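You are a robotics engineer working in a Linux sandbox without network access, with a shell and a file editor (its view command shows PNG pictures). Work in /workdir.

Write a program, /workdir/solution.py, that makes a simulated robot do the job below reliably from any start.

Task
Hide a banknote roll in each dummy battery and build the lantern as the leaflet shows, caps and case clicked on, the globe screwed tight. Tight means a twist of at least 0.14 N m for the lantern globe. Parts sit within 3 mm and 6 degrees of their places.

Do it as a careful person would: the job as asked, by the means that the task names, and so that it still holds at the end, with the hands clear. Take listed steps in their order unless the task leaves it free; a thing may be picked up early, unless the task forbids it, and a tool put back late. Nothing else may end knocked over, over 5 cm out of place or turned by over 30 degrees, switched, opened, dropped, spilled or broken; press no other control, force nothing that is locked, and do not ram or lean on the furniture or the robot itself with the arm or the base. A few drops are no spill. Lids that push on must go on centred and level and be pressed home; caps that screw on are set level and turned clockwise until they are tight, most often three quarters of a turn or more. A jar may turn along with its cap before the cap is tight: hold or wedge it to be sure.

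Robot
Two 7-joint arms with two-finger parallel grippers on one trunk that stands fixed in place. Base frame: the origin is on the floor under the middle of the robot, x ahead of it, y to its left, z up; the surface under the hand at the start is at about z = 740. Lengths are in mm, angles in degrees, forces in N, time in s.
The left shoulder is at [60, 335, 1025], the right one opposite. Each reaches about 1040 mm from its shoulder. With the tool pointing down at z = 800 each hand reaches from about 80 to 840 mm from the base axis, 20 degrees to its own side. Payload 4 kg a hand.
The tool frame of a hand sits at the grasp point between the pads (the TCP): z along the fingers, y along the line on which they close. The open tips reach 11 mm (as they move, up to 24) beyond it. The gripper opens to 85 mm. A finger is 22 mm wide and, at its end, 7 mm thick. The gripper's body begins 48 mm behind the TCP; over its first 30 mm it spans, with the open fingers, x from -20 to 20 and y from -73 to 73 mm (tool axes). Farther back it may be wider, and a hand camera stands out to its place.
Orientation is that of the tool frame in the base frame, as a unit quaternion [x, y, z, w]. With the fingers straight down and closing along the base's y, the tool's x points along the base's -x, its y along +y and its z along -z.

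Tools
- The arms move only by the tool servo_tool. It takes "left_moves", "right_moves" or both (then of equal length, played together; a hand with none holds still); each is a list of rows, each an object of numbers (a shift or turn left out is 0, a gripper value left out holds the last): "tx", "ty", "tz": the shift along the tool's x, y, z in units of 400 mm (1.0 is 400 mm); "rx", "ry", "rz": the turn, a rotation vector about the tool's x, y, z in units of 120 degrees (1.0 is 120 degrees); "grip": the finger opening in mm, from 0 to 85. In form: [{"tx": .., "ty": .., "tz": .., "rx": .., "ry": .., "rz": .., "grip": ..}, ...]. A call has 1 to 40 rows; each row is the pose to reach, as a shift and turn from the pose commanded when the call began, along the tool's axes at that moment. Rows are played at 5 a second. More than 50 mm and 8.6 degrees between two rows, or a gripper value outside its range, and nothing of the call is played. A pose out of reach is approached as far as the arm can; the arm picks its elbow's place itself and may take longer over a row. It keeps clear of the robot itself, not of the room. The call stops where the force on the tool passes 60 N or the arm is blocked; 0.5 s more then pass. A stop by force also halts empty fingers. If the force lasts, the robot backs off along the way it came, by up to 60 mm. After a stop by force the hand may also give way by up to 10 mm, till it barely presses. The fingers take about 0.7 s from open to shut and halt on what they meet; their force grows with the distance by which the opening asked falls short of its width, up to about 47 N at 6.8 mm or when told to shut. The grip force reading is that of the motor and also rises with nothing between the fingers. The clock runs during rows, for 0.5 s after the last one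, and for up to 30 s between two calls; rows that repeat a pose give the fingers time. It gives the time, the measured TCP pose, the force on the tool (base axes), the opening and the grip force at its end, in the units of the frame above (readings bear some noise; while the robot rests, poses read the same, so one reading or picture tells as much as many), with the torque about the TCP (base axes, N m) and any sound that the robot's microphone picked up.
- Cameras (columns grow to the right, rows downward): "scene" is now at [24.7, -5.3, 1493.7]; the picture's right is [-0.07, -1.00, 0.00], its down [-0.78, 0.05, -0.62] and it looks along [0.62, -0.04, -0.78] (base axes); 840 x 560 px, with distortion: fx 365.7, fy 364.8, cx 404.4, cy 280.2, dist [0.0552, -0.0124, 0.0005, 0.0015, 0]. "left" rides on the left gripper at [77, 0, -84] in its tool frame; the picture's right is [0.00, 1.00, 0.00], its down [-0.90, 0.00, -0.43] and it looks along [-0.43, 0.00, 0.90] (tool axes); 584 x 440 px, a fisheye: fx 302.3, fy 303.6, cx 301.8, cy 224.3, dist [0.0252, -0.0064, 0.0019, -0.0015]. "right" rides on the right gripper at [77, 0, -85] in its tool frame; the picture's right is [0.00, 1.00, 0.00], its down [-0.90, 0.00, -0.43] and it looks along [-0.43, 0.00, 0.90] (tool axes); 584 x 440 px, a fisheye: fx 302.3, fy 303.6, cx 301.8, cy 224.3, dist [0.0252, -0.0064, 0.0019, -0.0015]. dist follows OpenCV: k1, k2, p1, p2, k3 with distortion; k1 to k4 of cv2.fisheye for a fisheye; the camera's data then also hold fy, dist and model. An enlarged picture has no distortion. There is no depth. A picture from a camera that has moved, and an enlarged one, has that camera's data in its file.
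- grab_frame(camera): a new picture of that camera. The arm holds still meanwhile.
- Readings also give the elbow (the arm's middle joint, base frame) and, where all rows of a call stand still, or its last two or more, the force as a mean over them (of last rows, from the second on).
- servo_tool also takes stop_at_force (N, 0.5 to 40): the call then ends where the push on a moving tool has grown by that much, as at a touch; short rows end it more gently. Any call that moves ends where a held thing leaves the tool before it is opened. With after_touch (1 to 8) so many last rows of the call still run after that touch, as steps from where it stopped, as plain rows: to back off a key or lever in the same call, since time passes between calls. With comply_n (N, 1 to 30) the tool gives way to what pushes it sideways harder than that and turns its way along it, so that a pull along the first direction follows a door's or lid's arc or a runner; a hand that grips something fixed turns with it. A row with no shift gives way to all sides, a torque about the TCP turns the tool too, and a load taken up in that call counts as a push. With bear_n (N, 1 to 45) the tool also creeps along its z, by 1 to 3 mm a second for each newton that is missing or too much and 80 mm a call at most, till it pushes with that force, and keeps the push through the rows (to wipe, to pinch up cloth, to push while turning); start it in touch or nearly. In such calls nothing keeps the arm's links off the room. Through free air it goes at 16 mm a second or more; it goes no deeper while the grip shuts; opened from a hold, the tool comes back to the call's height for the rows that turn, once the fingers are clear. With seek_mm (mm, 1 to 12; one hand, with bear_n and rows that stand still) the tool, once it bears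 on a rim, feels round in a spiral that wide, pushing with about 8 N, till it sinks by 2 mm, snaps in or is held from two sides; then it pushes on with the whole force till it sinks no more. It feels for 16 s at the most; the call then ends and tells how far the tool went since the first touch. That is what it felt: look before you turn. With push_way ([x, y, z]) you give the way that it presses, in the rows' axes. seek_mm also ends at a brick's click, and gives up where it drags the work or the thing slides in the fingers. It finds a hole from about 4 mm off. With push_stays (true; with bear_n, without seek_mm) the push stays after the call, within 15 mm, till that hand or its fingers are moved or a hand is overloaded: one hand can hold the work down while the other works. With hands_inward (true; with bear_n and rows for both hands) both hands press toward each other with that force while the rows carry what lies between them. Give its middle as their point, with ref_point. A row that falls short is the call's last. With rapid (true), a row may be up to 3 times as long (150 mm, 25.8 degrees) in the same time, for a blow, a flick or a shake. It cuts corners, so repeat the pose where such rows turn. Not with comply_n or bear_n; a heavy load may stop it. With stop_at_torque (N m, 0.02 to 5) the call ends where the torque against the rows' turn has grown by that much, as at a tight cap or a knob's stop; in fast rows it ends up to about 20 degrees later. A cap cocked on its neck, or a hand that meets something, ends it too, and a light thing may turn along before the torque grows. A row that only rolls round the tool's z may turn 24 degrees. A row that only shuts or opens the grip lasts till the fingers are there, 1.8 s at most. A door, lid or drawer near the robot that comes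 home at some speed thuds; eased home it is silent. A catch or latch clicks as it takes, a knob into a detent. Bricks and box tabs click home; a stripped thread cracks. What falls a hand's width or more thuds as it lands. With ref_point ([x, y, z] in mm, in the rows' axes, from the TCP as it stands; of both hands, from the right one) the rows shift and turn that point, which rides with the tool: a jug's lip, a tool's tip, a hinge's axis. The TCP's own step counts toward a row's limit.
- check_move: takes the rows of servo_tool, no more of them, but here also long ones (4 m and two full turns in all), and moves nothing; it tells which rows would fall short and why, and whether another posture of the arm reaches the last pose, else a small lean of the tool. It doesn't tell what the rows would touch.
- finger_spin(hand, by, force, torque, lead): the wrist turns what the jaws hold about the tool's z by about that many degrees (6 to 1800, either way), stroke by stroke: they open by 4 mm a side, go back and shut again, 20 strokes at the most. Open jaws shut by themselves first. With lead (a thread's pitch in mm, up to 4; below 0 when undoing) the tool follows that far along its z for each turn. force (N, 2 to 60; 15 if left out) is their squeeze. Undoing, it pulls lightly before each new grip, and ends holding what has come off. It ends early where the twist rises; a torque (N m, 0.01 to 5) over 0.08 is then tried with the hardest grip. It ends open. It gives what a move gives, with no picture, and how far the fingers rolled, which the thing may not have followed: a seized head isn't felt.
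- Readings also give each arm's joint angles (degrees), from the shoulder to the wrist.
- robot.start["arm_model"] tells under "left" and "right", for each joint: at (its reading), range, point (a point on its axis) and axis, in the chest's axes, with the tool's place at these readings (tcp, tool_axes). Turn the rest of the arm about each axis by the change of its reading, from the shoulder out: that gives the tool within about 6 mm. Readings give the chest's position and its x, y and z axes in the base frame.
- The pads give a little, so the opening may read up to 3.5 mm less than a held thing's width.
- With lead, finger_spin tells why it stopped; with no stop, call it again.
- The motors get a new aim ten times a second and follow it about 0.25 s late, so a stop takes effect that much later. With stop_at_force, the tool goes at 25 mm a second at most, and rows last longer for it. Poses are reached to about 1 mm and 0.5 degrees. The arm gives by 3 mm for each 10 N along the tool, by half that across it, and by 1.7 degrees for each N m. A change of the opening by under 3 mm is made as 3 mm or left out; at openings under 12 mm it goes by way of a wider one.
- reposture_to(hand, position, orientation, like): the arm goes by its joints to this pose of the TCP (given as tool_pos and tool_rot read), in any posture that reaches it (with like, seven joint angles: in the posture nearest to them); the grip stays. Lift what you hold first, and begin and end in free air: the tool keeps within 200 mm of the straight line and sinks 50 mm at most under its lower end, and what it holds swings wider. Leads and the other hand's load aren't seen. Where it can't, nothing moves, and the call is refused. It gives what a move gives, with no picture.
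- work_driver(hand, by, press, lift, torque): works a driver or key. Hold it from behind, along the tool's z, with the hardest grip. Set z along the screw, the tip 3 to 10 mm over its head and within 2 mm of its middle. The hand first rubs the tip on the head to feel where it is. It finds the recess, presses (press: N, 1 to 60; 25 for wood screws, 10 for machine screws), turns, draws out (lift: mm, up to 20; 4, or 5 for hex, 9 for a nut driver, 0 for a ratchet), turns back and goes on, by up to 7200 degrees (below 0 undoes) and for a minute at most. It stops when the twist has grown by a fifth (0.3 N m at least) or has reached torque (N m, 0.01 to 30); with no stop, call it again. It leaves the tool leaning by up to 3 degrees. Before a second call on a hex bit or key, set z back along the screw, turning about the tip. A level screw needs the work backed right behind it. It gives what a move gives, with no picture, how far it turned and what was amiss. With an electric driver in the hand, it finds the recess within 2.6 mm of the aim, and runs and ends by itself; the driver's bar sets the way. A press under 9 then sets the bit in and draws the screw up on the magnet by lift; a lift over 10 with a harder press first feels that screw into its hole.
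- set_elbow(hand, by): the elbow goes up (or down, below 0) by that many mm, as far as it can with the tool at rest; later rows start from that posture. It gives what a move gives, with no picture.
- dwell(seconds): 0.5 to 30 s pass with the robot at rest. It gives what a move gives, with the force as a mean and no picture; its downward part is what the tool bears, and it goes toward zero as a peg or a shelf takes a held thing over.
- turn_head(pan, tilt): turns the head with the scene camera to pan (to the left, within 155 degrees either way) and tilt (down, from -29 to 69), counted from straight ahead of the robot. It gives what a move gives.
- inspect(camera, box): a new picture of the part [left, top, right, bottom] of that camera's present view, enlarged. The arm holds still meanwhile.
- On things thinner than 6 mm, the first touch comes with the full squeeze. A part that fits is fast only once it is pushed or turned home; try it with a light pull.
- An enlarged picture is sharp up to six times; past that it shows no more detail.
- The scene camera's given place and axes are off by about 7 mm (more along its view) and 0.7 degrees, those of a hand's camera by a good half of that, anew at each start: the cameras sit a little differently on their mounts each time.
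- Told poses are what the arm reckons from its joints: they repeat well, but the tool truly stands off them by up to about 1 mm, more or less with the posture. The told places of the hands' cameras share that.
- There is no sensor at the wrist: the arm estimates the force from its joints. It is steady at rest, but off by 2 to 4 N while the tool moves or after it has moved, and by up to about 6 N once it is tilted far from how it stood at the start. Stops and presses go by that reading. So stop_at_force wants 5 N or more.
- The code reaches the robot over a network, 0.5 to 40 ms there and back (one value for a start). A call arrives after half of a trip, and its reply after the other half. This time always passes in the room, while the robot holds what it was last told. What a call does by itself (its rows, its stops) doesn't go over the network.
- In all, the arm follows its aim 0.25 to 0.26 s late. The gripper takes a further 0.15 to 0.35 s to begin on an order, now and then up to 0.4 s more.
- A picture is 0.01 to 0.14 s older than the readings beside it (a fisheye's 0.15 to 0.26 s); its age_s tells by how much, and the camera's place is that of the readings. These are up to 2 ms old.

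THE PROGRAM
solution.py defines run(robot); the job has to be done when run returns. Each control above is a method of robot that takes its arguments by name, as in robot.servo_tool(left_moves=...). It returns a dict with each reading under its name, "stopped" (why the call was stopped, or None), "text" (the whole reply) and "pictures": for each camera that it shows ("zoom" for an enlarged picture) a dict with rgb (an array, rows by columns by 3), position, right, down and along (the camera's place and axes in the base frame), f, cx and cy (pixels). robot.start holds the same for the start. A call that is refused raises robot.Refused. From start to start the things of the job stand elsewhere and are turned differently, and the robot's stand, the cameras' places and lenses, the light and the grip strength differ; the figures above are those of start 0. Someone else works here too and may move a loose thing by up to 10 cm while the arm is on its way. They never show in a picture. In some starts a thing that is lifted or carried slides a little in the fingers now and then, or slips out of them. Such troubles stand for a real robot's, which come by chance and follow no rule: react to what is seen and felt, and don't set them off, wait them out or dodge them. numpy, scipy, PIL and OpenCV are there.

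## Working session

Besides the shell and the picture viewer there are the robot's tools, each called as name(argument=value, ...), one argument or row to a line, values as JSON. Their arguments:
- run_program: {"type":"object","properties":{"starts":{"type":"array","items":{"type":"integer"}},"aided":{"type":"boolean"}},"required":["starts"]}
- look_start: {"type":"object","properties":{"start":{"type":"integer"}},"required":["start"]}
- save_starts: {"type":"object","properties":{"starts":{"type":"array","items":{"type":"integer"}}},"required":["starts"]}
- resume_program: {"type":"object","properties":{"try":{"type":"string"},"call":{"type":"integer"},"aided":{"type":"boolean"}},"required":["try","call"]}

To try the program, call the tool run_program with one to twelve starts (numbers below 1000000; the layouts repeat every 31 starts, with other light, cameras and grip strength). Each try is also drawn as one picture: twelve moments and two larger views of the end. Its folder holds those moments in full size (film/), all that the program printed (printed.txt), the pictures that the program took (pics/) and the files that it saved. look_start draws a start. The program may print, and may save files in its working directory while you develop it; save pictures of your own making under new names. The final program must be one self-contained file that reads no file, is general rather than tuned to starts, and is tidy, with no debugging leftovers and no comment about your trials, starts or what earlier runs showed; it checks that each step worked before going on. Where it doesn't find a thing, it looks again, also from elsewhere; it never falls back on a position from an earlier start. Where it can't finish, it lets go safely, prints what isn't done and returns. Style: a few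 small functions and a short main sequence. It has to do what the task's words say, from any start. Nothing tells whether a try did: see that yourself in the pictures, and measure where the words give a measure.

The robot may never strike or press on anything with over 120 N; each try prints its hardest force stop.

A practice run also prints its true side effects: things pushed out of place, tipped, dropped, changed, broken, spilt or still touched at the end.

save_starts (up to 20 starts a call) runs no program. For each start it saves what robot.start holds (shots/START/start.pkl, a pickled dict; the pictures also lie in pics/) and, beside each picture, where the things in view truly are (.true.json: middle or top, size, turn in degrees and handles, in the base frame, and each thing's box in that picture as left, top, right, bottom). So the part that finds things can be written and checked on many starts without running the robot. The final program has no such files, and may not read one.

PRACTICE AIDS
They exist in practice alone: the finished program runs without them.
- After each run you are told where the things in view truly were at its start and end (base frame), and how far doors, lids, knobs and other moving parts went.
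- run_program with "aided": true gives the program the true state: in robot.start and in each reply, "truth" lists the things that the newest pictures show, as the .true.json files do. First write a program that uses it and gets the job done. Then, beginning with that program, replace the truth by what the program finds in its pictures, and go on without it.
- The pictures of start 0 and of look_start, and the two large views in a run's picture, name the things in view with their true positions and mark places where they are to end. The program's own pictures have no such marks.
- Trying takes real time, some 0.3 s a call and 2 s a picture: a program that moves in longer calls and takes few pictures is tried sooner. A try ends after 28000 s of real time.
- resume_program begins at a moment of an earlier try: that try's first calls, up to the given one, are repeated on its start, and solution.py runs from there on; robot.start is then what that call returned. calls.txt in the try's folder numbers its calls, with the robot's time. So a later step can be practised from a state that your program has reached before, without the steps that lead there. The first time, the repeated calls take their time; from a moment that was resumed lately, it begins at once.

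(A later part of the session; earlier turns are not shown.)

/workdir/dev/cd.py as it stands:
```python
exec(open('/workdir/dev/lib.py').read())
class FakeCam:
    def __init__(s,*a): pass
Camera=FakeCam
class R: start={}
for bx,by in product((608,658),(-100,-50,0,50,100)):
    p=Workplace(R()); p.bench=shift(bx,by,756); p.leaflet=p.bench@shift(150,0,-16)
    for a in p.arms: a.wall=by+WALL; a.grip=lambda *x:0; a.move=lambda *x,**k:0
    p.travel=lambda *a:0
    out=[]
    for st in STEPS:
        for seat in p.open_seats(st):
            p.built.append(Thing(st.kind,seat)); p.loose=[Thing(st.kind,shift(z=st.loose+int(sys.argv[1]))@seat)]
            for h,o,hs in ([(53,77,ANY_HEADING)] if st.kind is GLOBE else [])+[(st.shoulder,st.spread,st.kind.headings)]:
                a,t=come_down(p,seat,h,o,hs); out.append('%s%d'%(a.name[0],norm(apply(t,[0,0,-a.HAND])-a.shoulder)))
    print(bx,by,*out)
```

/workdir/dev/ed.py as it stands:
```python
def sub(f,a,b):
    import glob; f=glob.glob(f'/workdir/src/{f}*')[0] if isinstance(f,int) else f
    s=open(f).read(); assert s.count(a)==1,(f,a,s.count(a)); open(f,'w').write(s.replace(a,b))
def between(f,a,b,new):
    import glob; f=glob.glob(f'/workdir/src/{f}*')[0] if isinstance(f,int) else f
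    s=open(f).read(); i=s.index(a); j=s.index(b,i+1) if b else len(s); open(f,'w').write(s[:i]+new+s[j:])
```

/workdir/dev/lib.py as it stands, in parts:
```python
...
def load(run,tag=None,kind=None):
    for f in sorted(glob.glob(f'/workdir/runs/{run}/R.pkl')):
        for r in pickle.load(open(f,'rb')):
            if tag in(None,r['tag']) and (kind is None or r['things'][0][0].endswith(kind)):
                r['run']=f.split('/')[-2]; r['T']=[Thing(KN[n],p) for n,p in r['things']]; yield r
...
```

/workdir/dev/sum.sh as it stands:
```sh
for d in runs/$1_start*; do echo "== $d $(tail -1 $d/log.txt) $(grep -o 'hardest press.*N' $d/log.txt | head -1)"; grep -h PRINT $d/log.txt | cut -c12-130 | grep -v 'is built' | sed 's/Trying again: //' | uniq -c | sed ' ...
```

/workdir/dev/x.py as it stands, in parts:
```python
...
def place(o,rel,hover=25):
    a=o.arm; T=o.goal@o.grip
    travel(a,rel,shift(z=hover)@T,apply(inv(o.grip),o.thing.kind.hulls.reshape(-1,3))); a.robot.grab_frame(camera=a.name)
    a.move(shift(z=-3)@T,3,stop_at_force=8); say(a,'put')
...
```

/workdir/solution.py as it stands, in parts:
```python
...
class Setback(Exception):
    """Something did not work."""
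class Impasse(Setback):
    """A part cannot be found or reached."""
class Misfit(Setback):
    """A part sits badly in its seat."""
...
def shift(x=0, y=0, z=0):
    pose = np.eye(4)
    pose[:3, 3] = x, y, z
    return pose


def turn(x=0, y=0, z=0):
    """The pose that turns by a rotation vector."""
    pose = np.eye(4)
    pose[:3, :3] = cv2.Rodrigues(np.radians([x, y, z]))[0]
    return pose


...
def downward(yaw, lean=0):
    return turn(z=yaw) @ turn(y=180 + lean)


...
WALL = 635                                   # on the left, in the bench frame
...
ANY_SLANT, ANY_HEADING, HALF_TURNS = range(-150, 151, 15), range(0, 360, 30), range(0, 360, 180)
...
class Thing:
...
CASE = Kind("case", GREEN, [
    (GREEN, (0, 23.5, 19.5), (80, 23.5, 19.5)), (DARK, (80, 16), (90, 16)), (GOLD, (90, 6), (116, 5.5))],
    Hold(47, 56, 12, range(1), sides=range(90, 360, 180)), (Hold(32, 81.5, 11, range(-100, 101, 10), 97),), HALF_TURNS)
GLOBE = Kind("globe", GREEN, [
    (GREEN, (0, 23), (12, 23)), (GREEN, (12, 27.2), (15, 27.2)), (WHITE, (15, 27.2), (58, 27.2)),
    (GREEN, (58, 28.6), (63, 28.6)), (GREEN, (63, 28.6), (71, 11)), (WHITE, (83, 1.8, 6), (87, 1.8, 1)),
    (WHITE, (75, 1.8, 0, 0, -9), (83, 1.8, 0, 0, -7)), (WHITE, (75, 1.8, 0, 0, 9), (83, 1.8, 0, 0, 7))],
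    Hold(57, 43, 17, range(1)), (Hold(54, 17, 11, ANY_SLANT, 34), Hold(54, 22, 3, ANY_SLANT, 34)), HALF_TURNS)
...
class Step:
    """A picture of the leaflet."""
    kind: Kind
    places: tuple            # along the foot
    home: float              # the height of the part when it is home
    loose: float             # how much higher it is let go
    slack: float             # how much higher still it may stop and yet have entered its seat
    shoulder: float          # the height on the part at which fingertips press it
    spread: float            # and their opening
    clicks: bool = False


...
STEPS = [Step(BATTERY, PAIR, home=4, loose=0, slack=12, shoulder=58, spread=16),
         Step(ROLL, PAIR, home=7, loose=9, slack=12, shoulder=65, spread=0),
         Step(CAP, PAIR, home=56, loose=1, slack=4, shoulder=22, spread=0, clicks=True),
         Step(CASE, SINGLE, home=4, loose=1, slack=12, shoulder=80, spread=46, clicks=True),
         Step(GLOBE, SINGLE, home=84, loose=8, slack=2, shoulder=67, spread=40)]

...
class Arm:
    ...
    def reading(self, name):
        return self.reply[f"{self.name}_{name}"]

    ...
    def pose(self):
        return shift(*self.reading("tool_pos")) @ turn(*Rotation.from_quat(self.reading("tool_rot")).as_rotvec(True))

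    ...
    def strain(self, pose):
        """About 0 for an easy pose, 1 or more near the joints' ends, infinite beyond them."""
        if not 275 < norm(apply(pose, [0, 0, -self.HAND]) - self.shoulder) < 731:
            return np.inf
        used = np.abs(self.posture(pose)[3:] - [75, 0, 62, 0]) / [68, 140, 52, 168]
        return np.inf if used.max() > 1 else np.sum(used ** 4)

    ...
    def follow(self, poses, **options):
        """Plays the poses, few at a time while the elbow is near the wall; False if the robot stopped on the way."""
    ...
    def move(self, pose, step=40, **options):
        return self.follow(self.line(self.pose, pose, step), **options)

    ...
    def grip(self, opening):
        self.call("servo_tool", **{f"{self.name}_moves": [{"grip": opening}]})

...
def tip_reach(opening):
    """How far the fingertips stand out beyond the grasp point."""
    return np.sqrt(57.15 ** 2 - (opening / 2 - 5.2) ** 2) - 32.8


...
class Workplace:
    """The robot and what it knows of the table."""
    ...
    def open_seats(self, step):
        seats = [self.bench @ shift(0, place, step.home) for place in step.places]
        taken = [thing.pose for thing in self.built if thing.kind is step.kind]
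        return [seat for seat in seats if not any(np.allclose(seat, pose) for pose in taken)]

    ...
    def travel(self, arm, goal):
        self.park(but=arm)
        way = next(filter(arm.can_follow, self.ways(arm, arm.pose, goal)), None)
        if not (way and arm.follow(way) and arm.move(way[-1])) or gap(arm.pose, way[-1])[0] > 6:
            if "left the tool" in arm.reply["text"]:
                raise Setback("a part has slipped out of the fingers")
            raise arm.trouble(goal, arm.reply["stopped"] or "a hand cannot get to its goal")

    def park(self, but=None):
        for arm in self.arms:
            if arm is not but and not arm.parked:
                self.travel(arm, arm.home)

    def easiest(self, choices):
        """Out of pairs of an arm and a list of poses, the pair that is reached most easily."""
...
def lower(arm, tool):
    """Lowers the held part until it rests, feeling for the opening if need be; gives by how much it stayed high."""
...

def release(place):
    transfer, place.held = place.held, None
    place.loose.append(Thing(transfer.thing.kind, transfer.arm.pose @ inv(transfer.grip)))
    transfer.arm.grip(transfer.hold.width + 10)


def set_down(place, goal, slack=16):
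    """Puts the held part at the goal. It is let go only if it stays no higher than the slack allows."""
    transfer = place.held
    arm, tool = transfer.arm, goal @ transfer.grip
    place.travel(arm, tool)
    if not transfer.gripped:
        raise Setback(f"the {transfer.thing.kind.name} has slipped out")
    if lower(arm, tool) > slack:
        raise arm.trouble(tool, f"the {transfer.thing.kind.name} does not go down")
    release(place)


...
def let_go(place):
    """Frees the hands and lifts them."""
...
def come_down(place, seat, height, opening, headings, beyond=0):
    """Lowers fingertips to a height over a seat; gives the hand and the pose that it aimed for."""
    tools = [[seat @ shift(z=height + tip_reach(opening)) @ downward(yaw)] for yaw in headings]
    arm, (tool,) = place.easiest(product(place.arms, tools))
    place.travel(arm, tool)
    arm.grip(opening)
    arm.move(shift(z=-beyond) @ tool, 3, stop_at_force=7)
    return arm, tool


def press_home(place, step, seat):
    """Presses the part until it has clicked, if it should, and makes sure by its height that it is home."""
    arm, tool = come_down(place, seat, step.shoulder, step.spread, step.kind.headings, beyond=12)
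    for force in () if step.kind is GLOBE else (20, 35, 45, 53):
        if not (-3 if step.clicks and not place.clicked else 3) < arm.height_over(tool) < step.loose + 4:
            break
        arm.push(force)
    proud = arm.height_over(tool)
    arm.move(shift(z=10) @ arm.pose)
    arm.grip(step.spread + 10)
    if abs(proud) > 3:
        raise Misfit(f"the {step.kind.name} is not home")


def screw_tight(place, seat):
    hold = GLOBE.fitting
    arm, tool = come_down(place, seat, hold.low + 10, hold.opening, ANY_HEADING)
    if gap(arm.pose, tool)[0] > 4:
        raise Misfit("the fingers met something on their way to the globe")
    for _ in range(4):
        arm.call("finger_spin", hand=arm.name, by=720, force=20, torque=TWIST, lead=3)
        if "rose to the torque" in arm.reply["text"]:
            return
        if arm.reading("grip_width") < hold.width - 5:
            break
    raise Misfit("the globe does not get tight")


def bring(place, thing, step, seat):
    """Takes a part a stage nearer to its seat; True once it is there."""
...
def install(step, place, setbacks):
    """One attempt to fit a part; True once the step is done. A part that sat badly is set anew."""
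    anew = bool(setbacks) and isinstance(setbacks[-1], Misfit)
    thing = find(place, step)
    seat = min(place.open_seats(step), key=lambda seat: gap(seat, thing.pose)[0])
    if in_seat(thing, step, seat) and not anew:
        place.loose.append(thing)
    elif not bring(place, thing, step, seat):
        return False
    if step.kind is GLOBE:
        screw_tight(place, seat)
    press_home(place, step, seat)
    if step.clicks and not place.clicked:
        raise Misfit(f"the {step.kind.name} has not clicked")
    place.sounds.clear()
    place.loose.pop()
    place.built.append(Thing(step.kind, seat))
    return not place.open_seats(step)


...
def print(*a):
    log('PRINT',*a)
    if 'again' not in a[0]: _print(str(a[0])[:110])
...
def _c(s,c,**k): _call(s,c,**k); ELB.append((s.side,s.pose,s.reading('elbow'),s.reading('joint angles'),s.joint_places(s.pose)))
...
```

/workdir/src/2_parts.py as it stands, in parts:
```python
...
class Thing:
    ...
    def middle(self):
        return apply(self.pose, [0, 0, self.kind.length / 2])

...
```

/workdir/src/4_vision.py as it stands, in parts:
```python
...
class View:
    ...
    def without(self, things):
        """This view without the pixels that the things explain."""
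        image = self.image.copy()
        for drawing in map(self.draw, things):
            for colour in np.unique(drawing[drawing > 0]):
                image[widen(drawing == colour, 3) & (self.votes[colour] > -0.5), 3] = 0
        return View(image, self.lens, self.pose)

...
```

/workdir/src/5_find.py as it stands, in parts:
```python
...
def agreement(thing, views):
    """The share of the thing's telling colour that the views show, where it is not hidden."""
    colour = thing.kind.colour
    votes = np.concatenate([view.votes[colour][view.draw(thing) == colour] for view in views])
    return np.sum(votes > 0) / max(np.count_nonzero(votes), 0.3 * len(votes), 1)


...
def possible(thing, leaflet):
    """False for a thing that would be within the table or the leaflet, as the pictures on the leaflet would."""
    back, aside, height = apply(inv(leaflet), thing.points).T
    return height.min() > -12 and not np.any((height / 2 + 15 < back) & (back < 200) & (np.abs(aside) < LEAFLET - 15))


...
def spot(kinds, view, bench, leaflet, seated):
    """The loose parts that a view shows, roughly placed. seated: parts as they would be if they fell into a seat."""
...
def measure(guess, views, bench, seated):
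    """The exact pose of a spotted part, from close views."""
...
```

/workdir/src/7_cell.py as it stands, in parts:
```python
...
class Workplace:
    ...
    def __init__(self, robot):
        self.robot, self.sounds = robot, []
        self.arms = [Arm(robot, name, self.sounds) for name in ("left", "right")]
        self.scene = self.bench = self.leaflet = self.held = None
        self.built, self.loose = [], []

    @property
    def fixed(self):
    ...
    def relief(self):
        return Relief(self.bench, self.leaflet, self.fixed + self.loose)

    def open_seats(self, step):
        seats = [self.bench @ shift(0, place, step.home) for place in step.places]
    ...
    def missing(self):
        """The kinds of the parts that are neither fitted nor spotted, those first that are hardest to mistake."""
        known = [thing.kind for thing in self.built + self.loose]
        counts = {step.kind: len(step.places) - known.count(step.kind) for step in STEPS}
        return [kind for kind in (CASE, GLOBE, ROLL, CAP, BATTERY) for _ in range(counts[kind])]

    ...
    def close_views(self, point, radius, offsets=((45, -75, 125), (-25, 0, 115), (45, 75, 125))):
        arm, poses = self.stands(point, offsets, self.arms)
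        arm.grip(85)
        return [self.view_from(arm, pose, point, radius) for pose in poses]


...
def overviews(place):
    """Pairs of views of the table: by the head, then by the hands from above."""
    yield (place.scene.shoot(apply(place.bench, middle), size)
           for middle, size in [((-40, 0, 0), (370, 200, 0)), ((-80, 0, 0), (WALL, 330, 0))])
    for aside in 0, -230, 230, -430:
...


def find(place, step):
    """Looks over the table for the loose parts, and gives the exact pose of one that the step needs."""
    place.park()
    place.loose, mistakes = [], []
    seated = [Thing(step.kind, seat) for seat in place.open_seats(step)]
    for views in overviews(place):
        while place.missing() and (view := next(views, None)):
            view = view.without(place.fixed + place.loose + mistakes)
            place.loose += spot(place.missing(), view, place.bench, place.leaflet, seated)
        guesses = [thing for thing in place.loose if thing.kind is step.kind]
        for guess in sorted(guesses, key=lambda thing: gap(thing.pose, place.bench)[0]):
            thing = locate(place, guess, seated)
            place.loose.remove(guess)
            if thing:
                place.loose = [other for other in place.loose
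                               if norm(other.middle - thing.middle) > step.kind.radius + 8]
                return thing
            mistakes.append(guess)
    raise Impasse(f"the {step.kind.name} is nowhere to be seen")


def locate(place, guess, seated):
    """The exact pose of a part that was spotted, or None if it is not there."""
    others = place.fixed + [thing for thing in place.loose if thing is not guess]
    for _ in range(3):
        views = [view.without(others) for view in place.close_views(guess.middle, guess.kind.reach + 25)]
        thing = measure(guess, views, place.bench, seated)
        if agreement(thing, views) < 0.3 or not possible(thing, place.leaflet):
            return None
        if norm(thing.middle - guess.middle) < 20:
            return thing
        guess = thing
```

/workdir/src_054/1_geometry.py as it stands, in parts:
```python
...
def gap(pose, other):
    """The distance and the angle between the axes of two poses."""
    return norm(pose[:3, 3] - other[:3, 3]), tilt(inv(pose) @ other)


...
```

```bash
cd /workdir && python3 - <<'E'
exec(open('dev/ed.py').read())
between(8,'''    tools = [[seat @ shift(z=height''','''    place.travel(arm, tool)''','''    tools = [seat @ shift(z=height + tip_reach(opening)) @ downward(yaw) for yaw in headings]
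    arm, (tool,) = place.easiest((arm, [tool]) for arm in place.arms for tool in tools if arm.strain(tool) < np.inf)
''')
sub(8,'''    for force in () if step.kind is GLOBE else (20, 35, 45, 53):''','''    for force in () if step.kind is GLOBE and place.clicked else (20, 35, 45, 53):''')
sub(8,'''    place.sounds.clear()
''','''    if step.kind is not CASE:                        # its click has to last while the globe is screwed on
        place.sounds.clear()
''')
sub(2,'''shoulder=67, spread=40)]''','''shoulder=67, spread=40, clicks=True)]''')
sub(2,'''    clicks: bool = False
''','''    clicks: bool = False     # the last thing heard has to be a click, of the part or of what carries it
''')
E
awk 'length>120' src/*.py; python3 dev/cd.py 0 | tail -5
cat > dev/pop.py <<'E'
def run(robot):
    p=Workplace(robot); p.bench=shift(658,50,756); p.leaflet=p.bench@shift(150,0,-16)
    for a in p.arms: a.wall=50+WALL
    for st in STEPS:
        for seat in p.open_seats(st): p.built.append(Thing(st.kind,seat))
    def show(): print([(q['name'][-5:],np.round(q['centre'],1).tolist()) for q in robot.grab_frame(camera='scene')['truth'] if 'case' in q['name'] or 'globe' in q['name']],p.sounds)
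    p.sounds.append('pop'); show()
    _p=Arm.push
    def push(s,f,**k): _p(s,f,**k); print(s.name,f,s.pose[2,3],p.sounds)
    Arm.push=push
    press_home(p,st,seat); p.park(); show()
E
cat src/*.py dev/pop.py > solution.py
```

```text
658 -100 r648 r662 r650 r664 r651 r665 r658 r670 r677
658 -50 r666 r682 r668 r684 r669 r686 r678 r689 r696
658 0 r687 l687 r689 l689 r690 l690 l700 r711 l718
658 50 l682 l666 l684 l668 l686 l669 l678 l689 l696
658 100 l662 l648 l664 l650 l665 l651 l658 l670 l677
```

resume_program(
  try="060_start262579",
  call=536,
  aided=true,
)

```text
start 262579: the program ran to its end; ended at 969 s after 31 calls; force stops 0; side effects: none; picture: runs/064_start262579/film.png
truly, at the start (base frame, mm): dummy battery middle [738.0, 83.0, 777.0], turned 9.0 degrees; pink banknote roll middle [633.0, 148.0, 780.0], turned -105.0 degrees; dummy battery middle [694.0, 221.0, 777.0], turned -80.0 degrees; pink banknote roll middle [750.0, 214.0, 780.0], turned 137.0 degrees; battery cap middle [571.0, 147.0, 759.0], turned 88.0 degrees; battery cap middle [566.0, 99.0, 759.0], turned -88.0 degrees; lantern case middle [631.0, -86.0, 771.0], turned 70.0 degrees; lantern globe middle [546.0, -178.0, 776.0], turned 102.0 degrees; lantern foot middle [658.0, 50.0, 765.0], turned -90.0 degrees; red parts board middle [648.0, 50.0, 748.0], turned -90.0 degrees
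truly, at the end (base frame, mm): lantern case middle [659.0, 49.0, 818.0], turned 90.0 degrees; lantern globe middle [659.0, 49.0, 883.0], turned -89.0 degrees
[(' case', [658.0, 50.0, 819.0]), ('globe', [658.0, 50.0, 885.0])] ['pop']
left 20 929.5 ['pop']
left 35 928.1 ['pop']
left 45 928.8 ['pop']
left 53 928.0 ['pop']
[(' case', [659.0, 49.0, 818.0]), ('globe', [659.0, 49.0, 883.0])] ['pop']
```

```bash
cd /workdir && python3 - <<'E'
s=open('dev/pop.py').read()
s=s.replace('''    press_home(p,st,seat); p.park(); show()
''','''    global refine, agreement
    refine=lambda t,*a:t; agreement=lambda *a:1
    g=p.built.pop(); p.loose=[g]; let_go(p); p.park(); p.loose=[]
    try: print(bring(p,g,st,seat))
    except Setback as e: print(e)
    show()
    screw_tight(p,seat); show()
    press_home(p,st,seat); p.park(); show()
''')
open('dev/pop.py','w').write(s)
E
cat src/*.py dev/pop.py > solution.py
```

```text
(no output)
```

resume_program(
  try="060_start262579",
  call=536,
  aided=true,
)

```text
start 262579: the program ran to its end; ended at 1005 s after 52 calls; force stops 0; side effects: none; picture: runs/065_start262579/film.png
truly, at the start (base frame, mm): dummy battery middle [738.0, 83.0, 777.0], turned 9.0 degrees; pink banknote roll middle [633.0, 148.0, 780.0], turned -105.0 degrees; dummy battery middle [694.0, 221.0, 777.0], turned -80.0 degrees; pink banknote roll middle [750.0, 214.0, 780.0], turned 137.0 degrees; battery cap middle [571.0, 147.0, 759.0], turned 88.0 degrees; battery cap middle [566.0, 99.0, 759.0], turned -88.0 degrees; lantern case middle [631.0, -86.0, 771.0], turned 70.0 degrees; lantern globe middle [546.0, -178.0, 776.0], turned 102.0 degrees; lantern foot middle [658.0, 50.0, 765.0], turned -90.0 degrees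; red parts board middle [648.0, 50.0, 748.0], turned -90.0 degrees
truly, at the end (base frame, mm): lantern case middle [659.0, 49.0, 818.0], turned 88.0 degrees; lantern globe middle [659.0, 49.0, 883.0], turned -91.0 degrees
[(' case', [658.0, 50.0, 819.0]), ('globe', [658.0, 50.0, 885.0])] ['pop']
True
[(' case', [658.0, 50.0, 819.0]), ('globe', [658.0, 50.0, 885.0])] ['pop']
[(' case', [658.0, 51.0, 819.0]), ('globe', [658.0, 51.0, 885.0])] ['pop']
left 20 929.7 ['pop']
left 35 928.4 ['pop']
left 45 928.4 ['pop']
left 53 928.2 ['pop']
[(' case', [659.0, 49.0, 818.0]), ('globe', [659.0, 49.0, 883.0])] ['pop']
```

```bash
cd /workdir && python3 - <<'E'
s=open('dev/pop.py').read()
i=s.index('    global refine')
s=s[:i]+'''    _c=Arm.call
    def call(s,c,**k):
        _c(s,c,**k)
        if 'heard' in s.reply['text']: print(s.reply['text'].partition('heard')[2][:80])
    Arm.call=call
    press_home(p,st,seat)
    a,t=come_down(p,seat,53,77,ANY_HEADING); a.grip(47); a.move(shift(z=15)@a.pose,3)
    print(a.reading('ft_force'))
    print([(q['name'][-5:],np.round(q['centre'],1).tolist()) for q in robot.grab_frame(camera='scene')['truth']])
'''
open('dev/pop.py','w').write(s)
E
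cat src/*.py dev/pop.py > solution.py
```

```text
(no output)
```

resume_program(
  try="060_start262579",
  call=536,
  aided=true,
)

```text
start 262579: the program ran to its end; ended at 972 s after 33 calls; force stops 0; side effects: lantern globe is still touched; picture: runs/066_start262579/film.png
truly, at the start (base frame, mm): dummy battery middle [738.0, 83.0, 777.0], turned 9.0 degrees; pink banknote roll middle [633.0, 148.0, 780.0], turned -105.0 degrees; dummy battery middle [694.0, 221.0, 777.0], turned -80.0 degrees; pink banknote roll middle [750.0, 214.0, 780.0], turned 137.0 degrees; battery cap middle [571.0, 147.0, 759.0], turned 88.0 degrees; battery cap middle [566.0, 99.0, 759.0], turned -88.0 degrees; lantern case middle [631.0, -86.0, 771.0], turned 70.0 degrees; lantern globe middle [546.0, -178.0, 776.0], turned 102.0 degrees; lantern foot middle [658.0, 50.0, 765.0], turned -90.0 degrees; red parts board middle [648.0, 50.0, 748.0], turned -90.0 degrees
truly, at the end (base frame, mm): lantern case middle [659.0, 50.0, 833.0], turned 90.0 degrees; lantern globe middle [659.0, 49.0, 898.0], turned -89.0 degrees; lantern foot middle [659.0, 50.0, 765.0], turned -90.0 degrees; red parts board middle [648.0, 50.0, 748.0], turned -90.0 degrees; lantern leaflet middle [917.0, -26.0, 873.0], turned -85.0 degrees
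[(' case', [658.0, 50.0, 819.0]), ('globe', [658.0, 50.0, 885.0])] ['pop']
left 20 929.4 ['pop']
left 35 928.3 ['pop']
left 45 928.3 ['pop']
left 53 928.2 ['pop']
[-0.1, -0.9, -1.1]
[(' case', [659.0, 49.0, 833.0]), ('globe', [659.0, 49.0, 898.0]), (' foot', [659.0, 50.0, 765.0]), ('board', [648.0, 50.0, 748.0]), ('aflet', [917.0, -26.0, 873.0])]
```

```bash
cd /workdir && grep -h -B2 "heard:.*pop" runs/030_start19/log.txt runs/042_start96/log.txt | cut -c1-140 | head -8; python3 - <<'E'
exec(open('dev/ed.py').read())
sub(8,'''if step.kind is GLOBE and place.clicked else''','''if step.kind is GLOBE else''')
sub(8,'''    if step.kind is not CASE:                        # its click has to last while the globe is screwed on
        place.sounds.clear()
''','''    place.sounds.clear()
''')
sub(2,'''shoulder=67, spread=40, clicks=True)]''','''shoulder=67, spread=40)]''')
sub(2,'''    clicks: bool = False     # the last thing heard has to be a click, of the part or of what carries it
''','''    clicks: bool = False
''')
sub(8,'''        screw_tight(place, seat)
''','''        screw_tight(place, seat)
        if "pop" in place.sounds:
            raise Impasse("the case has come unclicked under the globe")
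''')
E
cat src/*.py dev/debug.py > solution.py; python3 -c "import ast;ast.parse(open('solution.py').read())"
python3 - <<'E'
import pickle,glob,numpy as np
exec(open('/workdir/dev/lib.py').read())
# smallest elbow angle and other joint extremes while the hand is low, per run
for f in sorted(glob.glob('/workdir/runs/06[03]*/E.pkl')):
    E=pickle.load(open(f,'rb')); J=np.array([e[3] for e in E]); i=J[:,3].argmin()
    low=[e for e in E if e[1][2,3]<900]; JL=np.array([e[3] for e in low]); k=JL[:,3].argmin()
    print(f.split('/')[-2][4:],'q4min %.0f at'%J[i,3],E[i][1][:3,3].round(),'| low %.0f'%JL[k,3],low[k][1][:3,3].round(),'q4max %.0f q6 %.0f..%.0f q7 %.0f'%(J[:,3].max(),JL[:,5].min(),JL[:,5].max(),np.abs(JL[:,6]).max()))
E
```

```text
1023 PRINT Trying again: the globe does not get tight.
1032 spot #622 1 of 1 ['globe[682.7 110.  791.5] tilt 0 ERR [  96.7   17.  -103.5]/0 y100']
1041    #627 servo_tool  heard: pop
--
 928 spot #655 1 of 1 ['globe[ 702.  -117.2  791.5] tilt 0 ERR [ 94.  -18.2 -99.5]/0 y-90']
 945  measure globe [588.  -51.5 799.4] tilt 91 ERR [-20.   47.5 -91.6]/0 y-89 h-99 agree 0.50
 952    #675 servo_tool  heard: pop
start10024 q4min 39 at [716. 204. 896.] | low 39 [716. 204. 896.] q4max 121 q6 31..88 q7 94
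start262579 q4min 2 at [656.  49. 939.] | low 32 [ 673. -104.  842.] q4max 96 q6 47..95 q7 100
start367306 q4min 40 at [608.  -0. 974.] | low 43 [688. 101. 844.] q4max 127 q6 42..84 q7 97
start5024 q4min 30 at [706.  30. 845.] | low 30 [706.  30. 845.] q4max 113 q6 39..94 q7 110
start541538 q4min 24 at [658.   0. 974.] | low 31 [659.   0. 900.] q4max 109 q6 6..90 q7 90
start635842 q4min 16 at [ 755. -189.  783.] | low 16 [ 755. -189.  783.] q4max 110 q6 27..99 q7 152
start665441 q4min 28 at [660.  -3. 902.] | low 32 [739. 270. 892.] q4max 134 q6 29..92 q7 110
start704465 q4min 31 at [ 646.   49. 1001.] | low 32 [689.  71. 896.] q4max 102 q6 40..98 q7 93
start754688 q4min 2 at [657. -49. 939.] | low 28 [658. -67. 899.] q4max 123 q6 38..87 q7 102
start756599 q4min 38 at [ 701. -129.  892.] | low 38 [ 701. -129.  892.] q4max 114 q6 42..87 q7 134
start810855 q4min 32 at [718. 144. 892.] | low 32 [718. 144. 892.] q4max 110 q6 48..90 q7 93
start857917 q4min 25 at [ 728. -288.  841.] | low 25 [ 728. -288.  841.] q4max 117 q6 37..92 q7 95
start119440 q4min 2 at [657. -49. 937.] | low 28 [618.  30. 884.] q4max 111 q6 27..99 q7 100
start287950 q4min 24 at [658.   1. 939.] | low 28 [644. -78. 845.] q4max 115 q6 42..99 q7 103
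start329724 q4min 38 at [703.  16. 853.] | low 38 [703.  16. 853.] q4max 131 q6 -16..87 q7 123
start423830 q4min 36 at [ 607. -118.  891.] | low 36 [ 607. -118.  891.] q4max 113 q6 32..103 q7 115
start482241 q4min 34 at [ 712. -139.  896.] | low 34 [ 712. -139.  896.] q4max 108 q6 39..95 q7 126
start483169 q4min 35 at [730. 198. 866.] | low 35 [730. 198. 866.] q4max 102 q6 37..82 q7 92
start522964 q4min 29 at [660.  28. 844.] | low 29 [660.  28. 844.] q4max 124 q6 27..93 q7 111
start701247 q4min 2 at [656. -49. 938.] | low 36 [687. -62. 856.] q4max 104 q6 22..89 q7 133
start704465 q4min 39 at [608.  -0. 974.] | low 45 [639.  -6. 856.] q4max 111 q6 37..89 q7 121
start792794 q4min 1 at [670.  47. 907.] | low 15 [764. -28. 784.] q4max 108 q6 15..98 q7 139
start954820 q4min 35 at [608.  50. 925.] | low 37 [711. 147. 892.] q4max 113 q6 32..91 q7 121
start976206 q4min 36 at [665.  15. 856.] | low 36 [665.  15. 856.] q4max 130 q6 48..90 q7 102
```

```bash
cd /workdir && python3 - <<'E'
exec(open('dev/ed.py').read())
sub(7,'''        self.built, self.loose = [], []
''','''        self.built, self.loose = [], []
        self.unsure = []                             # parts that may be in their seats for all that is known
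''')
sub(7,'''self.fixed + self.loose)

    def open_seats''','''self.fixed + self.loose + self.unsure)

    def open_seats''')
between(7,'''def find(place, step):''',None,'''def find(place, step):
    """Looks over the table for the loose parts, and gives the exact pose of one that the step needs."""
    place.park()
    place.unsure, mistakes = [Thing(step.kind, seat) for seat in place.open_seats(step)], []
    last_seen = [thing.middle[:2] for thing in place.loose if thing.kind is step.kind]
    place.loose = [thing for thing in place.unsure if any(norm(thing.middle[:2] - at) < 15 for at in last_seen)]
    for views in overviews(place):
        while place.missing() and (view := next(views, None)):
            view = view.without(place.fixed + place.loose + mistakes)
            place.loose += spot(place.missing(), view, place.bench, place.leaflet, place.unsure)
        guesses = [thing for thing in place.loose if thing.kind is step.kind]
        for guess in sorted(guesses, key=lambda thing: gap(thing.pose, place.bench)[0]):
            thing = locate(place, guess)
            place.loose.remove(guess)
            if thing:
                place.unsure = []
                place.loose = [other for other in place.loose
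                               if norm(other.middle - thing.middle) > step.kind.radius + 8]
                return thing
            mistakes.append(guess)
    raise Impasse(f"the {step.kind.name} is nowhere to be seen")


def locate(place, guess):
    """The exact pose of a part that was spotted, or None if it is not there."""
    others = place.fixed + [thing for thing in place.loose if thing is not guess]
    for _ in range(3):
        views = [view.without(others) for view in place.close_views(guess.middle, guess.kind.reach + 25)]
        thing = measure(guess, views, place.bench, place.unsure)
        if agreement(thing, views) < 0.3 or not possible(thing, place.leaflet):
            return None
        if norm(thing.middle - guess.middle) < 20:
            return thing
        guess = thing
''')
E
grep -n "class Thing" -B1 src/2_parts.py; cat dev/drop.py
```

```text
74-@dataclass(eq=False)
75:class Thing:

# ======== development: deliberate drops
DROP_P={'battery':.25,'banknote roll':.15,'cap':.4,'case':.45,'globe':.45}
_sd=set_down; _follow=Arm.follow
def set_down(place,goal,*a):
    rng=G.setdefault('rng',np.random.default_rng(int(abs(sum(place.robot.start['left_tool_pos']))*10)))
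    if rng.random()<DROP_P[place.held.thing.kind.name]: G['drop']=int(rng.integers(3,7) if rng.random()<.7 else rng.integers(7,22))
    _sd(place,goal,*a)
def _f(s,poses,**o):
    n=G.pop('drop',None) if G['place'].held and G['place'].held.arm is s else None
    if n is None: return _follow(s,poses,**o)
    rows=s.rows(poses[:n+2]); R=rows[s.name+'_moves']
    for r in R[-3:]: r['grip']=min(85,G['place'].held.hold.width+14)
    s.call('servo_tool',**rows); log('DROP',G['place'].held.thing.kind.name,s.pose[:3,3]); s.reply['text']+='left the tool'; return False
Arm.follow=_f
```

```bash
cd /workdir && cat > dev/misfit.py <<'E'

# ======== development: pretended misfits, once for each kind
DONE=set(); _ph=press_home; _st=screw_tight
def press_home(place,step,seat):
    if step.kind not in DONE and step.kind is not GLOBE: DONE.add(step.kind); raise Misfit('PRETEND '+step.kind.name)
    _ph(place,step,seat)
def screw_tight(place,seat):
    if GLOBE not in DONE: DONE.add(GLOBE); raise Misfit('PRETEND globe')
    if 'forget' not in DONE:
        DONE.add('forget'); let_go(place); place.park(); place.loose=[]; raise Setback('PRETEND forgotten globe')
    _st(place,seat)
E
cat src/*.py dev/debug.py dev/misfit.py > solution.py; awk 'length>120' src/*.py
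```

```text
(no output)
```

run_program(
  starts=[792794,262579,119440,482241],
  aided=true,
)

```text
start 792794: the program ran to its end; ended at 1291 s after 877 calls; force stops 0; side effects: none; picture: runs/067_start792794/film.png
truly, at the start (base frame, mm): dummy battery middle [608.0, -81.0, 777.0], turned 168.0 degrees; pink banknote roll middle [727.0, 34.0, 780.0], turned -28.0 degrees; dummy battery middle [730.0, 96.0, 777.0], turned -22.0 degrees; pink banknote roll middle [723.0, 194.0, 780.0], turned 87.0 degrees; battery cap middle [503.0, 94.0, 755.0], turned 64.0 degrees; battery cap middle [721.0, 299.0, 759.0], turned 12.0 degrees; lantern case middle [743.0, -64.0, 771.0], turned 143.0 degrees; lantern globe middle [629.0, -200.0, 776.0], turned -76.0 degrees; lantern foot middle [658.0, 50.0, 765.0], turned -90.0 degrees; red parts board middle [648.0, 50.0, 748.0], turned -90.0 degrees
truly, at the end (base frame, mm): dummy battery middle [658.0, 30.0, 789.0], turned 138.0 degrees; dummy battery middle [658.0, 69.0, 789.0], turned -16.0 degrees; pink banknote roll middle [658.0, 69.0, 795.0], turned 75.0 degrees; battery cap middle [658.0, 69.0, 823.0], turned 118.0 degrees; battery cap middle [658.0, 30.0, 823.0], turned 2.0 degrees; lantern case middle [658.0, 50.0, 818.0], turned -89.0 degrees; lantern globe middle [658.0, 50.0, 884.0], turned 92.0 degrees
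The lantern is built.

start 262579: the program ran to its end; ended at 2141 s after 1728 calls; force stops 0; side effects: lantern foot tipped; picture: runs/067_start262579/film.png
truly, at the start (base frame, mm): dummy battery middle [738.0, 83.0, 777.0], turned 9.0 degrees; pink banknote roll middle [633.0, 148.0, 780.0], turned -105.0 degrees; dummy battery middle [694.0, 221.0, 777.0], turned -80.0 degrees; pink banknote roll middle [750.0, 214.0, 780.0], turned 137.0 degrees; battery cap middle [571.0, 147.0, 759.0], turned 88.0 degrees; battery cap middle [566.0, 99.0, 759.0], turned -88.0 degrees; lantern case middle [631.0, -86.0, 771.0], turned 70.0 degrees; lantern globe middle [546.0, -178.0, 776.0], turned 102.0 degrees; lantern foot middle [658.0, 50.0, 765.0], turned -90.0 degrees; red parts board middle [648.0, 50.0, 748.0], turned -90.0 degrees
truly, at the end (base frame, mm): dummy battery middle [728.0, 147.0, 779.0], turned -120.0 degrees; pink banknote roll middle [722.0, 152.0, 777.0], turned 45.0 degrees; dummy battery middle [740.0, 183.0, 775.0], turned 66.0 degrees; pink banknote roll middle [732.0, 188.0, 772.0], turned -146.0 degrees; battery cap middle [710.0, 202.0, 769.0], turned -116.0 degrees; battery cap middle [701.0, 168.0, 776.0], turned 49.0 degrees; lantern case middle [685.0, 193.0, 776.0], turned -115.0 degrees; lantern globe middle [620.0, 224.0, 776.0], turned 65.0 degrees
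Stopped: too many attempts failed. Not fitted: globe.

start 119440: the program ran to its end; ended at 1233 s after 795 calls; force stops 0; side effects: none; picture: runs/067_start119440/film.png
truly, at the start (base frame, mm): dummy battery middle [609.0, 159.0, 777.0], turned 65.0 degrees; pink banknote roll middle [723.0, -60.0, 780.0], turned -105.0 degrees; dummy battery middle [723.0, 112.0, 777.0], turned 104.0 degrees; pink banknote roll middle [665.0, 96.0, 780.0], turned -144.0 degrees; battery cap middle [526.0, 228.0, 756.0], turned -14.0 degrees; battery cap middle [528.0, 159.0, 759.0], turned -29.0 degrees; lantern case middle [683.0, -190.0, 771.0], turned -95.0 degrees; lantern globe middle [714.0, -286.0, 776.0], turned -176.0 degrees; lantern foot middle [658.0, -50.0, 765.0], turned -90.0 degrees; red parts board middle [648.0, -50.0, 748.0], turned -90.0 degrees
truly, at the end (base frame, mm): dummy battery middle [658.0, -69.0, 789.0], turned 54.0 degrees; pink banknote roll middle [658.0, -70.0, 795.0], turned -104.0 degrees; dummy battery middle [658.0, -29.0, 789.0], turned 77.0 degrees; pink banknote roll middle [658.0, -29.0, 795.0], turned -162.0 degrees; battery cap middle [658.0, -69.0, 823.0], turned 118.0 degrees; battery cap middle [658.0, -29.0, 823.0], turned -13.0 degrees; lantern case middle [658.0, -49.0, 818.0], turned -91.0 degrees; lantern globe middle [658.0, -49.0, 884.0], turned 89.0 degrees
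The lantern is built.

start 482241: the program ran to its end; ended at 1299 s after 806 calls; force stops 0; side effects: none; picture: runs/067_start482241/film.png
truly, at the start (base frame, mm): dummy battery middle [696.0, -28.0, 777.0], turned -116.0 degrees; pink banknote roll middle [690.0, -151.0, 780.0], turned 133.0 degrees; dummy battery middle [685.0, 107.0, 777.0], turned -58.0 degrees; pink banknote roll middle [592.0, -195.0, 780.0], turned -126.0 degrees; battery cap middle [505.0, -197.0, 759.0], turned -180.0 degrees; battery cap middle [460.0, 56.0, 756.0], turned 104.0 degrees; lantern case middle [646.0, -292.0, 771.0], turned 6.0 degrees; lantern globe middle [455.0, -82.0, 772.0], turned 139.0 degrees; lantern foot middle [608.0, -100.0, 765.0], turned -90.0 degrees; red parts board middle [598.0, -100.0, 748.0], turned -90.0 degrees; lantern leaflet middle [875.0, -42.0, 873.0], turned -87.0 degrees
truly, at the end (base frame, mm): dummy battery middle [608.0, -80.0, 789.0], turned -118.0 degrees; pink banknote roll middle [608.0, -119.0, 795.0], turned 131.0 degrees; dummy battery middle [608.0, -119.0, 789.0], turned -68.0 degrees; pink banknote roll middle [608.0, -80.0, 795.0], turned -142.0 degrees; battery cap middle [608.0, -119.0, 823.0], turned 166.0 degrees; battery cap middle [608.0, -80.0, 823.0], turned 61.0 degrees; lantern case middle [608.0, -100.0, 818.0], turned 89.0 degrees; lantern globe middle [608.0, -100.0, 884.0], turned -91.0 degrees
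Stopped: the case has come unclicked under the globe. Not fitted: globe.
```

```bash
cd /workdir && sh dev/sum.sh 067 | paste - - | cut -c9-420; for s in 262579 482241; do echo "== $s"; grep -A19 "PRETEND globe" runs/067_start$s/log.txt | cut -c1-170; done
```

```text
067_start119440 1233 cpu 112.52 	1 PRETEND battery. 1 PRETEND banknote roll. 1 no hand can grip the banknote roll. 1 PRETEND cap. 1 PRETEND case. 1 PRETEND globe. 1 PRETEND forgotten globe. 
067_start262579 2141 cpu 198.29 	1 PRETEND battery. 1 PRETEND banknote roll. 1 no hand can grip the banknote roll. 1 PRETEND cap. 1 PRETEND case. 1 PRETEND globe. 2 the globe does not go down. 4 the globe has moved. 1 the fingers met something on their way to the globe. 7 the globe has moved. 2 the fingers missed the globe. 2 the globe has moved. 1 Stopped: too many attempts failed. Not fitted: globe. 
067_start482241 1299 cpu 118.46 	1 PRETEND battery. 1 PRETEND banknote roll. 1 no hand can grip the banknote roll. 1 PRETEND cap. 1 PRETEND case. 1 PRETEND globe. 1 PRETEND forgotten globe. 4 the case has come unclicked under the globe. 1 Stopped: the case has come unclicked under the globe. Not fitted: globe. 
067_start792794 1291 cpu 112.41 	1 PRETEND battery. 2 a part has slipped out of the fingers. 1 PRETEND banknote roll. 1 no hand can grip the banknote roll. 1 PRETEND cap. 1 PRETEND case. 1 PRETEND globe. 1 PRETEND forgotten globe. 
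== 262579
 980 PRINT Trying again: PRETEND globe.
1003  measure globe [657.1  50.  891.5] tilt 2 ERR [-0.9 -0.   0.5]/0 y90 h180 agree 0.96
1003  plan left fit slant 0 yaw 135>135 [657.4  50.6 848. ] tilt 0
1010   check [0.2 1.  0. ] across 1.0 agree 0.97 0.97
1015    #728 servo_tool  heard: pop
1024    pushed 10 z 914.70 f 7.20
1024   lower [ 0.3 -0.2  4.3] [-0.1, -1.3, 7.2] 55.90
1024 PRINT Trying again: the globe does not go down.
1032   lower [ 0.9 -0.1  1.2] [-0.4, -2.2, 1.3] 55.90
1042 spot #746 1 of 1 []
1060  measure globe [577.9 131.9 791.5] tilt 0 ERR [-1.1 -0.1  0.5]/0 y90 h-0 agree 0.95
1060  plan left fit slant 0 yaw 165>165 [657.4  50.6 848. ] tilt 0
1067   check [0.4 1.3 0. ] across 1.4 agree 0.97 0.94
1084    pushed 10 z 912.40 f 5.30
1084   lower [ 0.1 -0.9  2. ] [-0.1, -0.9, 5.3] 56.40
1084 PRINT Trying again: the globe does not go down.
1084    #781 servo_tool  heard: pop
1092   lower [-0.6 -0.2 -4.9] [-1.8, -1.6, 2.9] 56.40
1102 spot #793 1 of 1 []
1120  measure globe [663.5 180.9 770.9] tilt 13 ERR [ 54.5 -25.1 -13.1]/87 y67 h-21 agree 0.87
== 482241
 943 PRINT Trying again: PRETEND globe.
 962  measure globe [608.4 -99.5 891.4] tilt 2 ERR [0.4 0.5 0.4]/0 y90 h-0 agree 0.96
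 962  plan right fit slant 0 yaw 225>225 [608.4 -99.6 848. ] tilt 0
 968   check [-0.2 -0.5  0. ] across 0.5 agree 0.98 0.98
 977    #664 servo_tool  heard: pop
 980   lower [-0.8  0.2  0.9] [0.4, 0.0, 0.1] 56.00
 980    #665 servo_tool  heard: snap
 986 PRINT Trying again: PRETEND forgotten globe.
 986 spot #669 1 of 1 ['globe[ 704.1 -116.   791.5] tilt 0 ERR [ 95.1 -15.  -99.5]/0 y90']
1002  measure globe [ 609.6 -106.5  865.3] tilt 5 ERR [  0.6  -5.5 -25.7]/0 y90 h-88 agree 0.98
1016  measure globe [ 609.2 -100.3  891.5] tilt 2 ERR [0.2 0.7 0.5]/0 y90 h-0 agree 0.97
1030  measure globe [ 609.1 -100.3  891.4] tilt 1 ERR [0.1 0.7 0.4]/0 y90 h1 agree 0.97
1041   came down [-0.2 -0.7 -0. ] aim 906.65
1041    #714 finger_spin  fingers rolled: 720.0 strokes: 5
1092    #715 finger_spin  fingers rolled: 152.0 strokes: 3 stopped: the twist at the wrist rose to the torque asked for
1120 PRINT Trying again: the case has come unclicked under the globe.
1144  measure globe [609.4 -98.4 884.9] tilt 4 ERR [0.4 1.6 0.9]/0 y-89 h0 agree 0.96
1155   came down [-0.7 -0.4  0.6] aim 906.65
1155    #737 finger_spin  fingers rolled: 2.0 strokes: 2 stopped: the twist at the wrist rose to the torque asked for
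1166 PRINT Trying again: the case has come unclicked under the globe.
```

```bash
cd /workdir; grep -h -B3 "does not go down" runs/06[03]*/log.txt runs/04[1-9]*/log.txt | grep "lower\|down" | cut -c1-100 | paste - - | cut -c1-150 | head -12; sed -n '658,667p' runs/067_start482241/calls.txt | tr '\n' ';'; sed -n '777,785p' runs/067_start262579/calls.txt | tr '\n' ';'
cat > dev/x2.py <<'E'
def run(robot):
    p=Workplace(robot); a=min(p.arms,key=lambda a:a.pose[2,3])
    def show(t): print(t,a.pose[2,3],a.reading('ft_force'),a.reading('ft_torque'),[(q['name'][-5:],np.round(q['centre']).astype(int).tolist(),round(q['yaw']),round(q['tilt'])) for q in robot.grab_frame(camera='scene')['truth'] if q['name'][-4:] in 'case globe foot'],p.sounds)
    show('start')
    a.move(a.pose@turn(z=TURN)); show('turned')
    a.move(shift(z=30)@a.pose); show('lifted')
TURN=-30
E
cat src/*.py dev/x2.py > solution.py
```

```text
 801   lower [ 0.   0.5 13.4] [-0.8, -0.1, 6.0] 56.40	 801 PRINT Trying again: the globe does not go down.
 955   lower [ 0.3 -0.1 12.3] [-4.1, -0.1, 5.3] 55.90	 955 PRINT Trying again: the globe does not go down.
1200   lower [ 0.6 -0.6 14.1] [4.1, 0.9, 6.0] 56.20	1200 PRINT Trying again: the globe does not go down.
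 831   lower [0.7 0.2 2.6] [-0.6, -0.9, 6.6] 56.10	 831 PRINT Trying again: the globe does not go down.
 749   lower [-0.1  0.6 11. ] [-0.2, 0.1, 6.7] 56.00	 749 PRINT Trying again: the globe does not go down.
 851   lower [0.6 0.6 4.9] [-2.0, -2.2, 6.7] 56.80	 851 PRINT Trying again: the globe does not go down.
658 971.7 s servo_tool;659 972.4 s servo_tool;660 974.0 s servo_tool;661 974.0 s check_move;662 976.7 s servo_tool;663 977.4 s servo_tool;664 979.5 s servo_tool;665 980.6 s servo_tool;666 981.7 s servo_tool;667 982.8 s servo_tool;777 1080.5 s servo_tool;778 1083.3 s servo_tool;779 1084.0 s servo_tool;780 1084.2 s check_move;781 1087.5 s servo_tool;782 1088.9 s servo_tool;783 1089.6 s servo_tool;784 1091.6 s servo_tool;785 1092.7 s servo_tool;
```

resume_program(
  try="067_start262579",
  call=779,
  aided=true,
)

```text
start 262579: the program ran to its end; ended at 1087 s after 7 calls; force stops 0; side effects: lantern globe is still touched; picture: runs/068_start262579/film.png
truly, at the start (base frame, mm): dummy battery middle [738.0, 83.0, 777.0], turned 9.0 degrees; pink banknote roll middle [633.0, 148.0, 780.0], turned -105.0 degrees; dummy battery middle [694.0, 221.0, 777.0], turned -80.0 degrees; pink banknote roll middle [750.0, 214.0, 780.0], turned 137.0 degrees; battery cap middle [571.0, 147.0, 759.0], turned 88.0 degrees; battery cap middle [566.0, 99.0, 759.0], turned -88.0 degrees; lantern case middle [631.0, -86.0, 771.0], turned 70.0 degrees; lantern globe middle [546.0, -178.0, 776.0], turned 102.0 degrees; lantern foot middle [658.0, 50.0, 765.0], turned -90.0 degrees; red parts board middle [648.0, 50.0, 748.0], turned -90.0 degrees
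truly, at the end (base frame, mm): dummy battery middle [657.0, 30.0, 789.0], turned -138.0 degrees; lantern case middle [658.0, 50.0, 847.0], turned 95.0 degrees; lantern globe middle [658.0, 50.0, 920.0], turned 98.0 degrees; lantern foot middle [658.0, 50.0, 765.0], turned -90.0 degrees; red parts board middle [648.0, 50.0, 748.0], turned -90.0 degrees; lantern leaflet middle [917.0, -26.0, 873.0], turned -85.0 degrees
start 912.7 [-0.1, -0.9, 5.3] [0.14, -0.18, -0.02] [(' case', [658, 50, 819], 91, 0), ('globe', [658, 50, 892], 91, 0), (' foot', [658, 50, 765], -90, 0)] []
turned 911.6 [0.6, 0.3, 5.0] [0.28, -0.16, -1.36] [(' case', [658, 50, 819], 93, 0), ('globe', [658, 50, 892], 96, 0), (' foot', [658, 50, 765], -89, 0)] []
lifted 937.7 [0.4, -1.0, -0.8] [0.14, -0.1, 0.03] [(' case', [658, 50, 846], 95, 0), ('globe', [658, 50, 919], 98, 0), (' foot', [658, 50, 765], -90, 0)] []
```

```bash
cd /workdir; python3 - <<'E'
s=open('dev/pop.py').read()
i=s.index('    press_home(p,st,seat)')
s=s[:i]+'''    a,t=come_down(p,seat,53,77,ANY_HEADING); a.grip(47)
    for f in 20,35,45,53:
        a.push(f); show()
        if p.clicked: return
    for f in 45,45:
        a.push(f,wobble=1); show()
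        if p.clicked: return
'''
open('dev/pop.py','w').write(s)
E
cat src/*.py dev/pop.py > solution.py
```

```text
(no output)
```

resume_program(
  try="060_start262579",
  call=536,
  aided=true,
)

```text
start 262579: the program ran to its end; ended at 967 s after 34 calls; force stops 0; side effects: lantern globe is still touched; picture: runs/069_start262579/film.png
truly, at the start (base frame, mm): dummy battery middle [738.0, 83.0, 777.0], turned 9.0 degrees; pink banknote roll middle [633.0, 148.0, 780.0], turned -105.0 degrees; dummy battery middle [694.0, 221.0, 777.0], turned -80.0 degrees; pink banknote roll middle [750.0, 214.0, 780.0], turned 137.0 degrees; battery cap middle [571.0, 147.0, 759.0], turned 88.0 degrees; battery cap middle [566.0, 99.0, 759.0], turned -88.0 degrees; lantern case middle [631.0, -86.0, 771.0], turned 70.0 degrees; lantern globe middle [546.0, -178.0, 776.0], turned 102.0 degrees; lantern foot middle [658.0, 50.0, 765.0], turned -90.0 degrees; red parts board middle [648.0, 50.0, 748.0], turned -90.0 degrees
truly, at the end (base frame, mm): lantern case middle [658.0, 49.0, 818.0], turned 88.0 degrees; lantern globe middle [658.0, 49.0, 883.0], turned -91.0 degrees; lantern foot middle [658.0, 50.0, 765.0], turned -90.0 degrees; red parts board middle [648.0, 50.0, 748.0], turned -90.0 degrees; lantern leaflet middle [917.0, -26.0, 873.0], turned -85.0 degrees
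[(' case', [658.0, 50.0, 819.0]), ('globe', [658.0, 50.0, 885.0])] ['pop']
left 20 906.7 ['pop']
[(' case', [659.0, 50.0, 819.0]), ('globe', [659.0, 49.0, 885.0])] ['pop']
left 35 905.7 ['pop']
[(' case', [659.0, 50.0, 819.0]), ('globe', [660.0, 49.0, 885.0])] ['pop']
left 45 895.6 ['pop']
[(' case', [659.0, 50.0, 818.0]), ('globe', [659.0, 50.0, 883.0])] ['pop']
left 53 884.0 ['pop']
[(' case', [658.0, 50.0, 818.0]), ('globe', [658.0, 50.0, 883.0])] ['pop']
left 45 877.6 ['pop']
[(' case', [658.0, 49.0, 818.0]), ('globe', [658.0, 49.0, 883.0])] ['pop']
left 45 877.6 ['pop']
[(' case', [658.0, 49.0, 818.0]), ('globe', [658.0, 49.0, 883.0])] ['pop']
```

```bash
cd /workdir && python3 - <<'E'
exec(open('dev/ed.py').read())
sub(8,'''def release(place):''','''def on_thread(arm):
    """True if the held globe has caught its thread, for then it cannot be turned backward."""
    start = arm.pose
    free = arm.follow([start @ turn(z=-angle) for angle in range(1, 16)], stop_at_torque=0.3)
    arm.move(start)
    return not free


def release(place):''')
sub(8,'''    if lower(arm, tool) > slack:''','''    if lower(arm, tool) > slack and not (transfer.hold is GLOBE.fitting and on_thread(arm)):''')
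sub(8,'''        if "pop" in place.sounds:''','''        if place.sounds and not place.clicked:''')
s=open('dev/x2.py').read()
s=s[:s.index("    a.move(a.pose@turn")]+'''    _c=Arm.call
    def call(s,c,**k): _c(s,c,**k); print(s.reply['stopped'],s.reading('ft_torque'))
    Arm.call=call
    print(on_thread(a)); show('after')
'''
open('dev/x2.py','w').write(s)
E
cat src/*.py dev/x2.py > solution.py; grep -n "does not go down" runs/060_start10024/log.txt runs/063_start522964/log.txt; awk '$2>799 && $2<803' runs/060_start10024/calls.txt;  awk '$2>953 && $2<957' runs/063_start522964/calls.txt
```

```text
runs/060_start10024/log.txt:71: 801 PRINT Trying again: the globe does not go down.
runs/063_start522964/log.txt:104: 955 PRINT Trying again: the globe does not go down.
584 800.6 s servo_tool
585 801.3 s servo_tool
586 801.5 s check_move
708 954.2 s servo_tool
709 955.0 s servo_tool
710 955.2 s check_move
```

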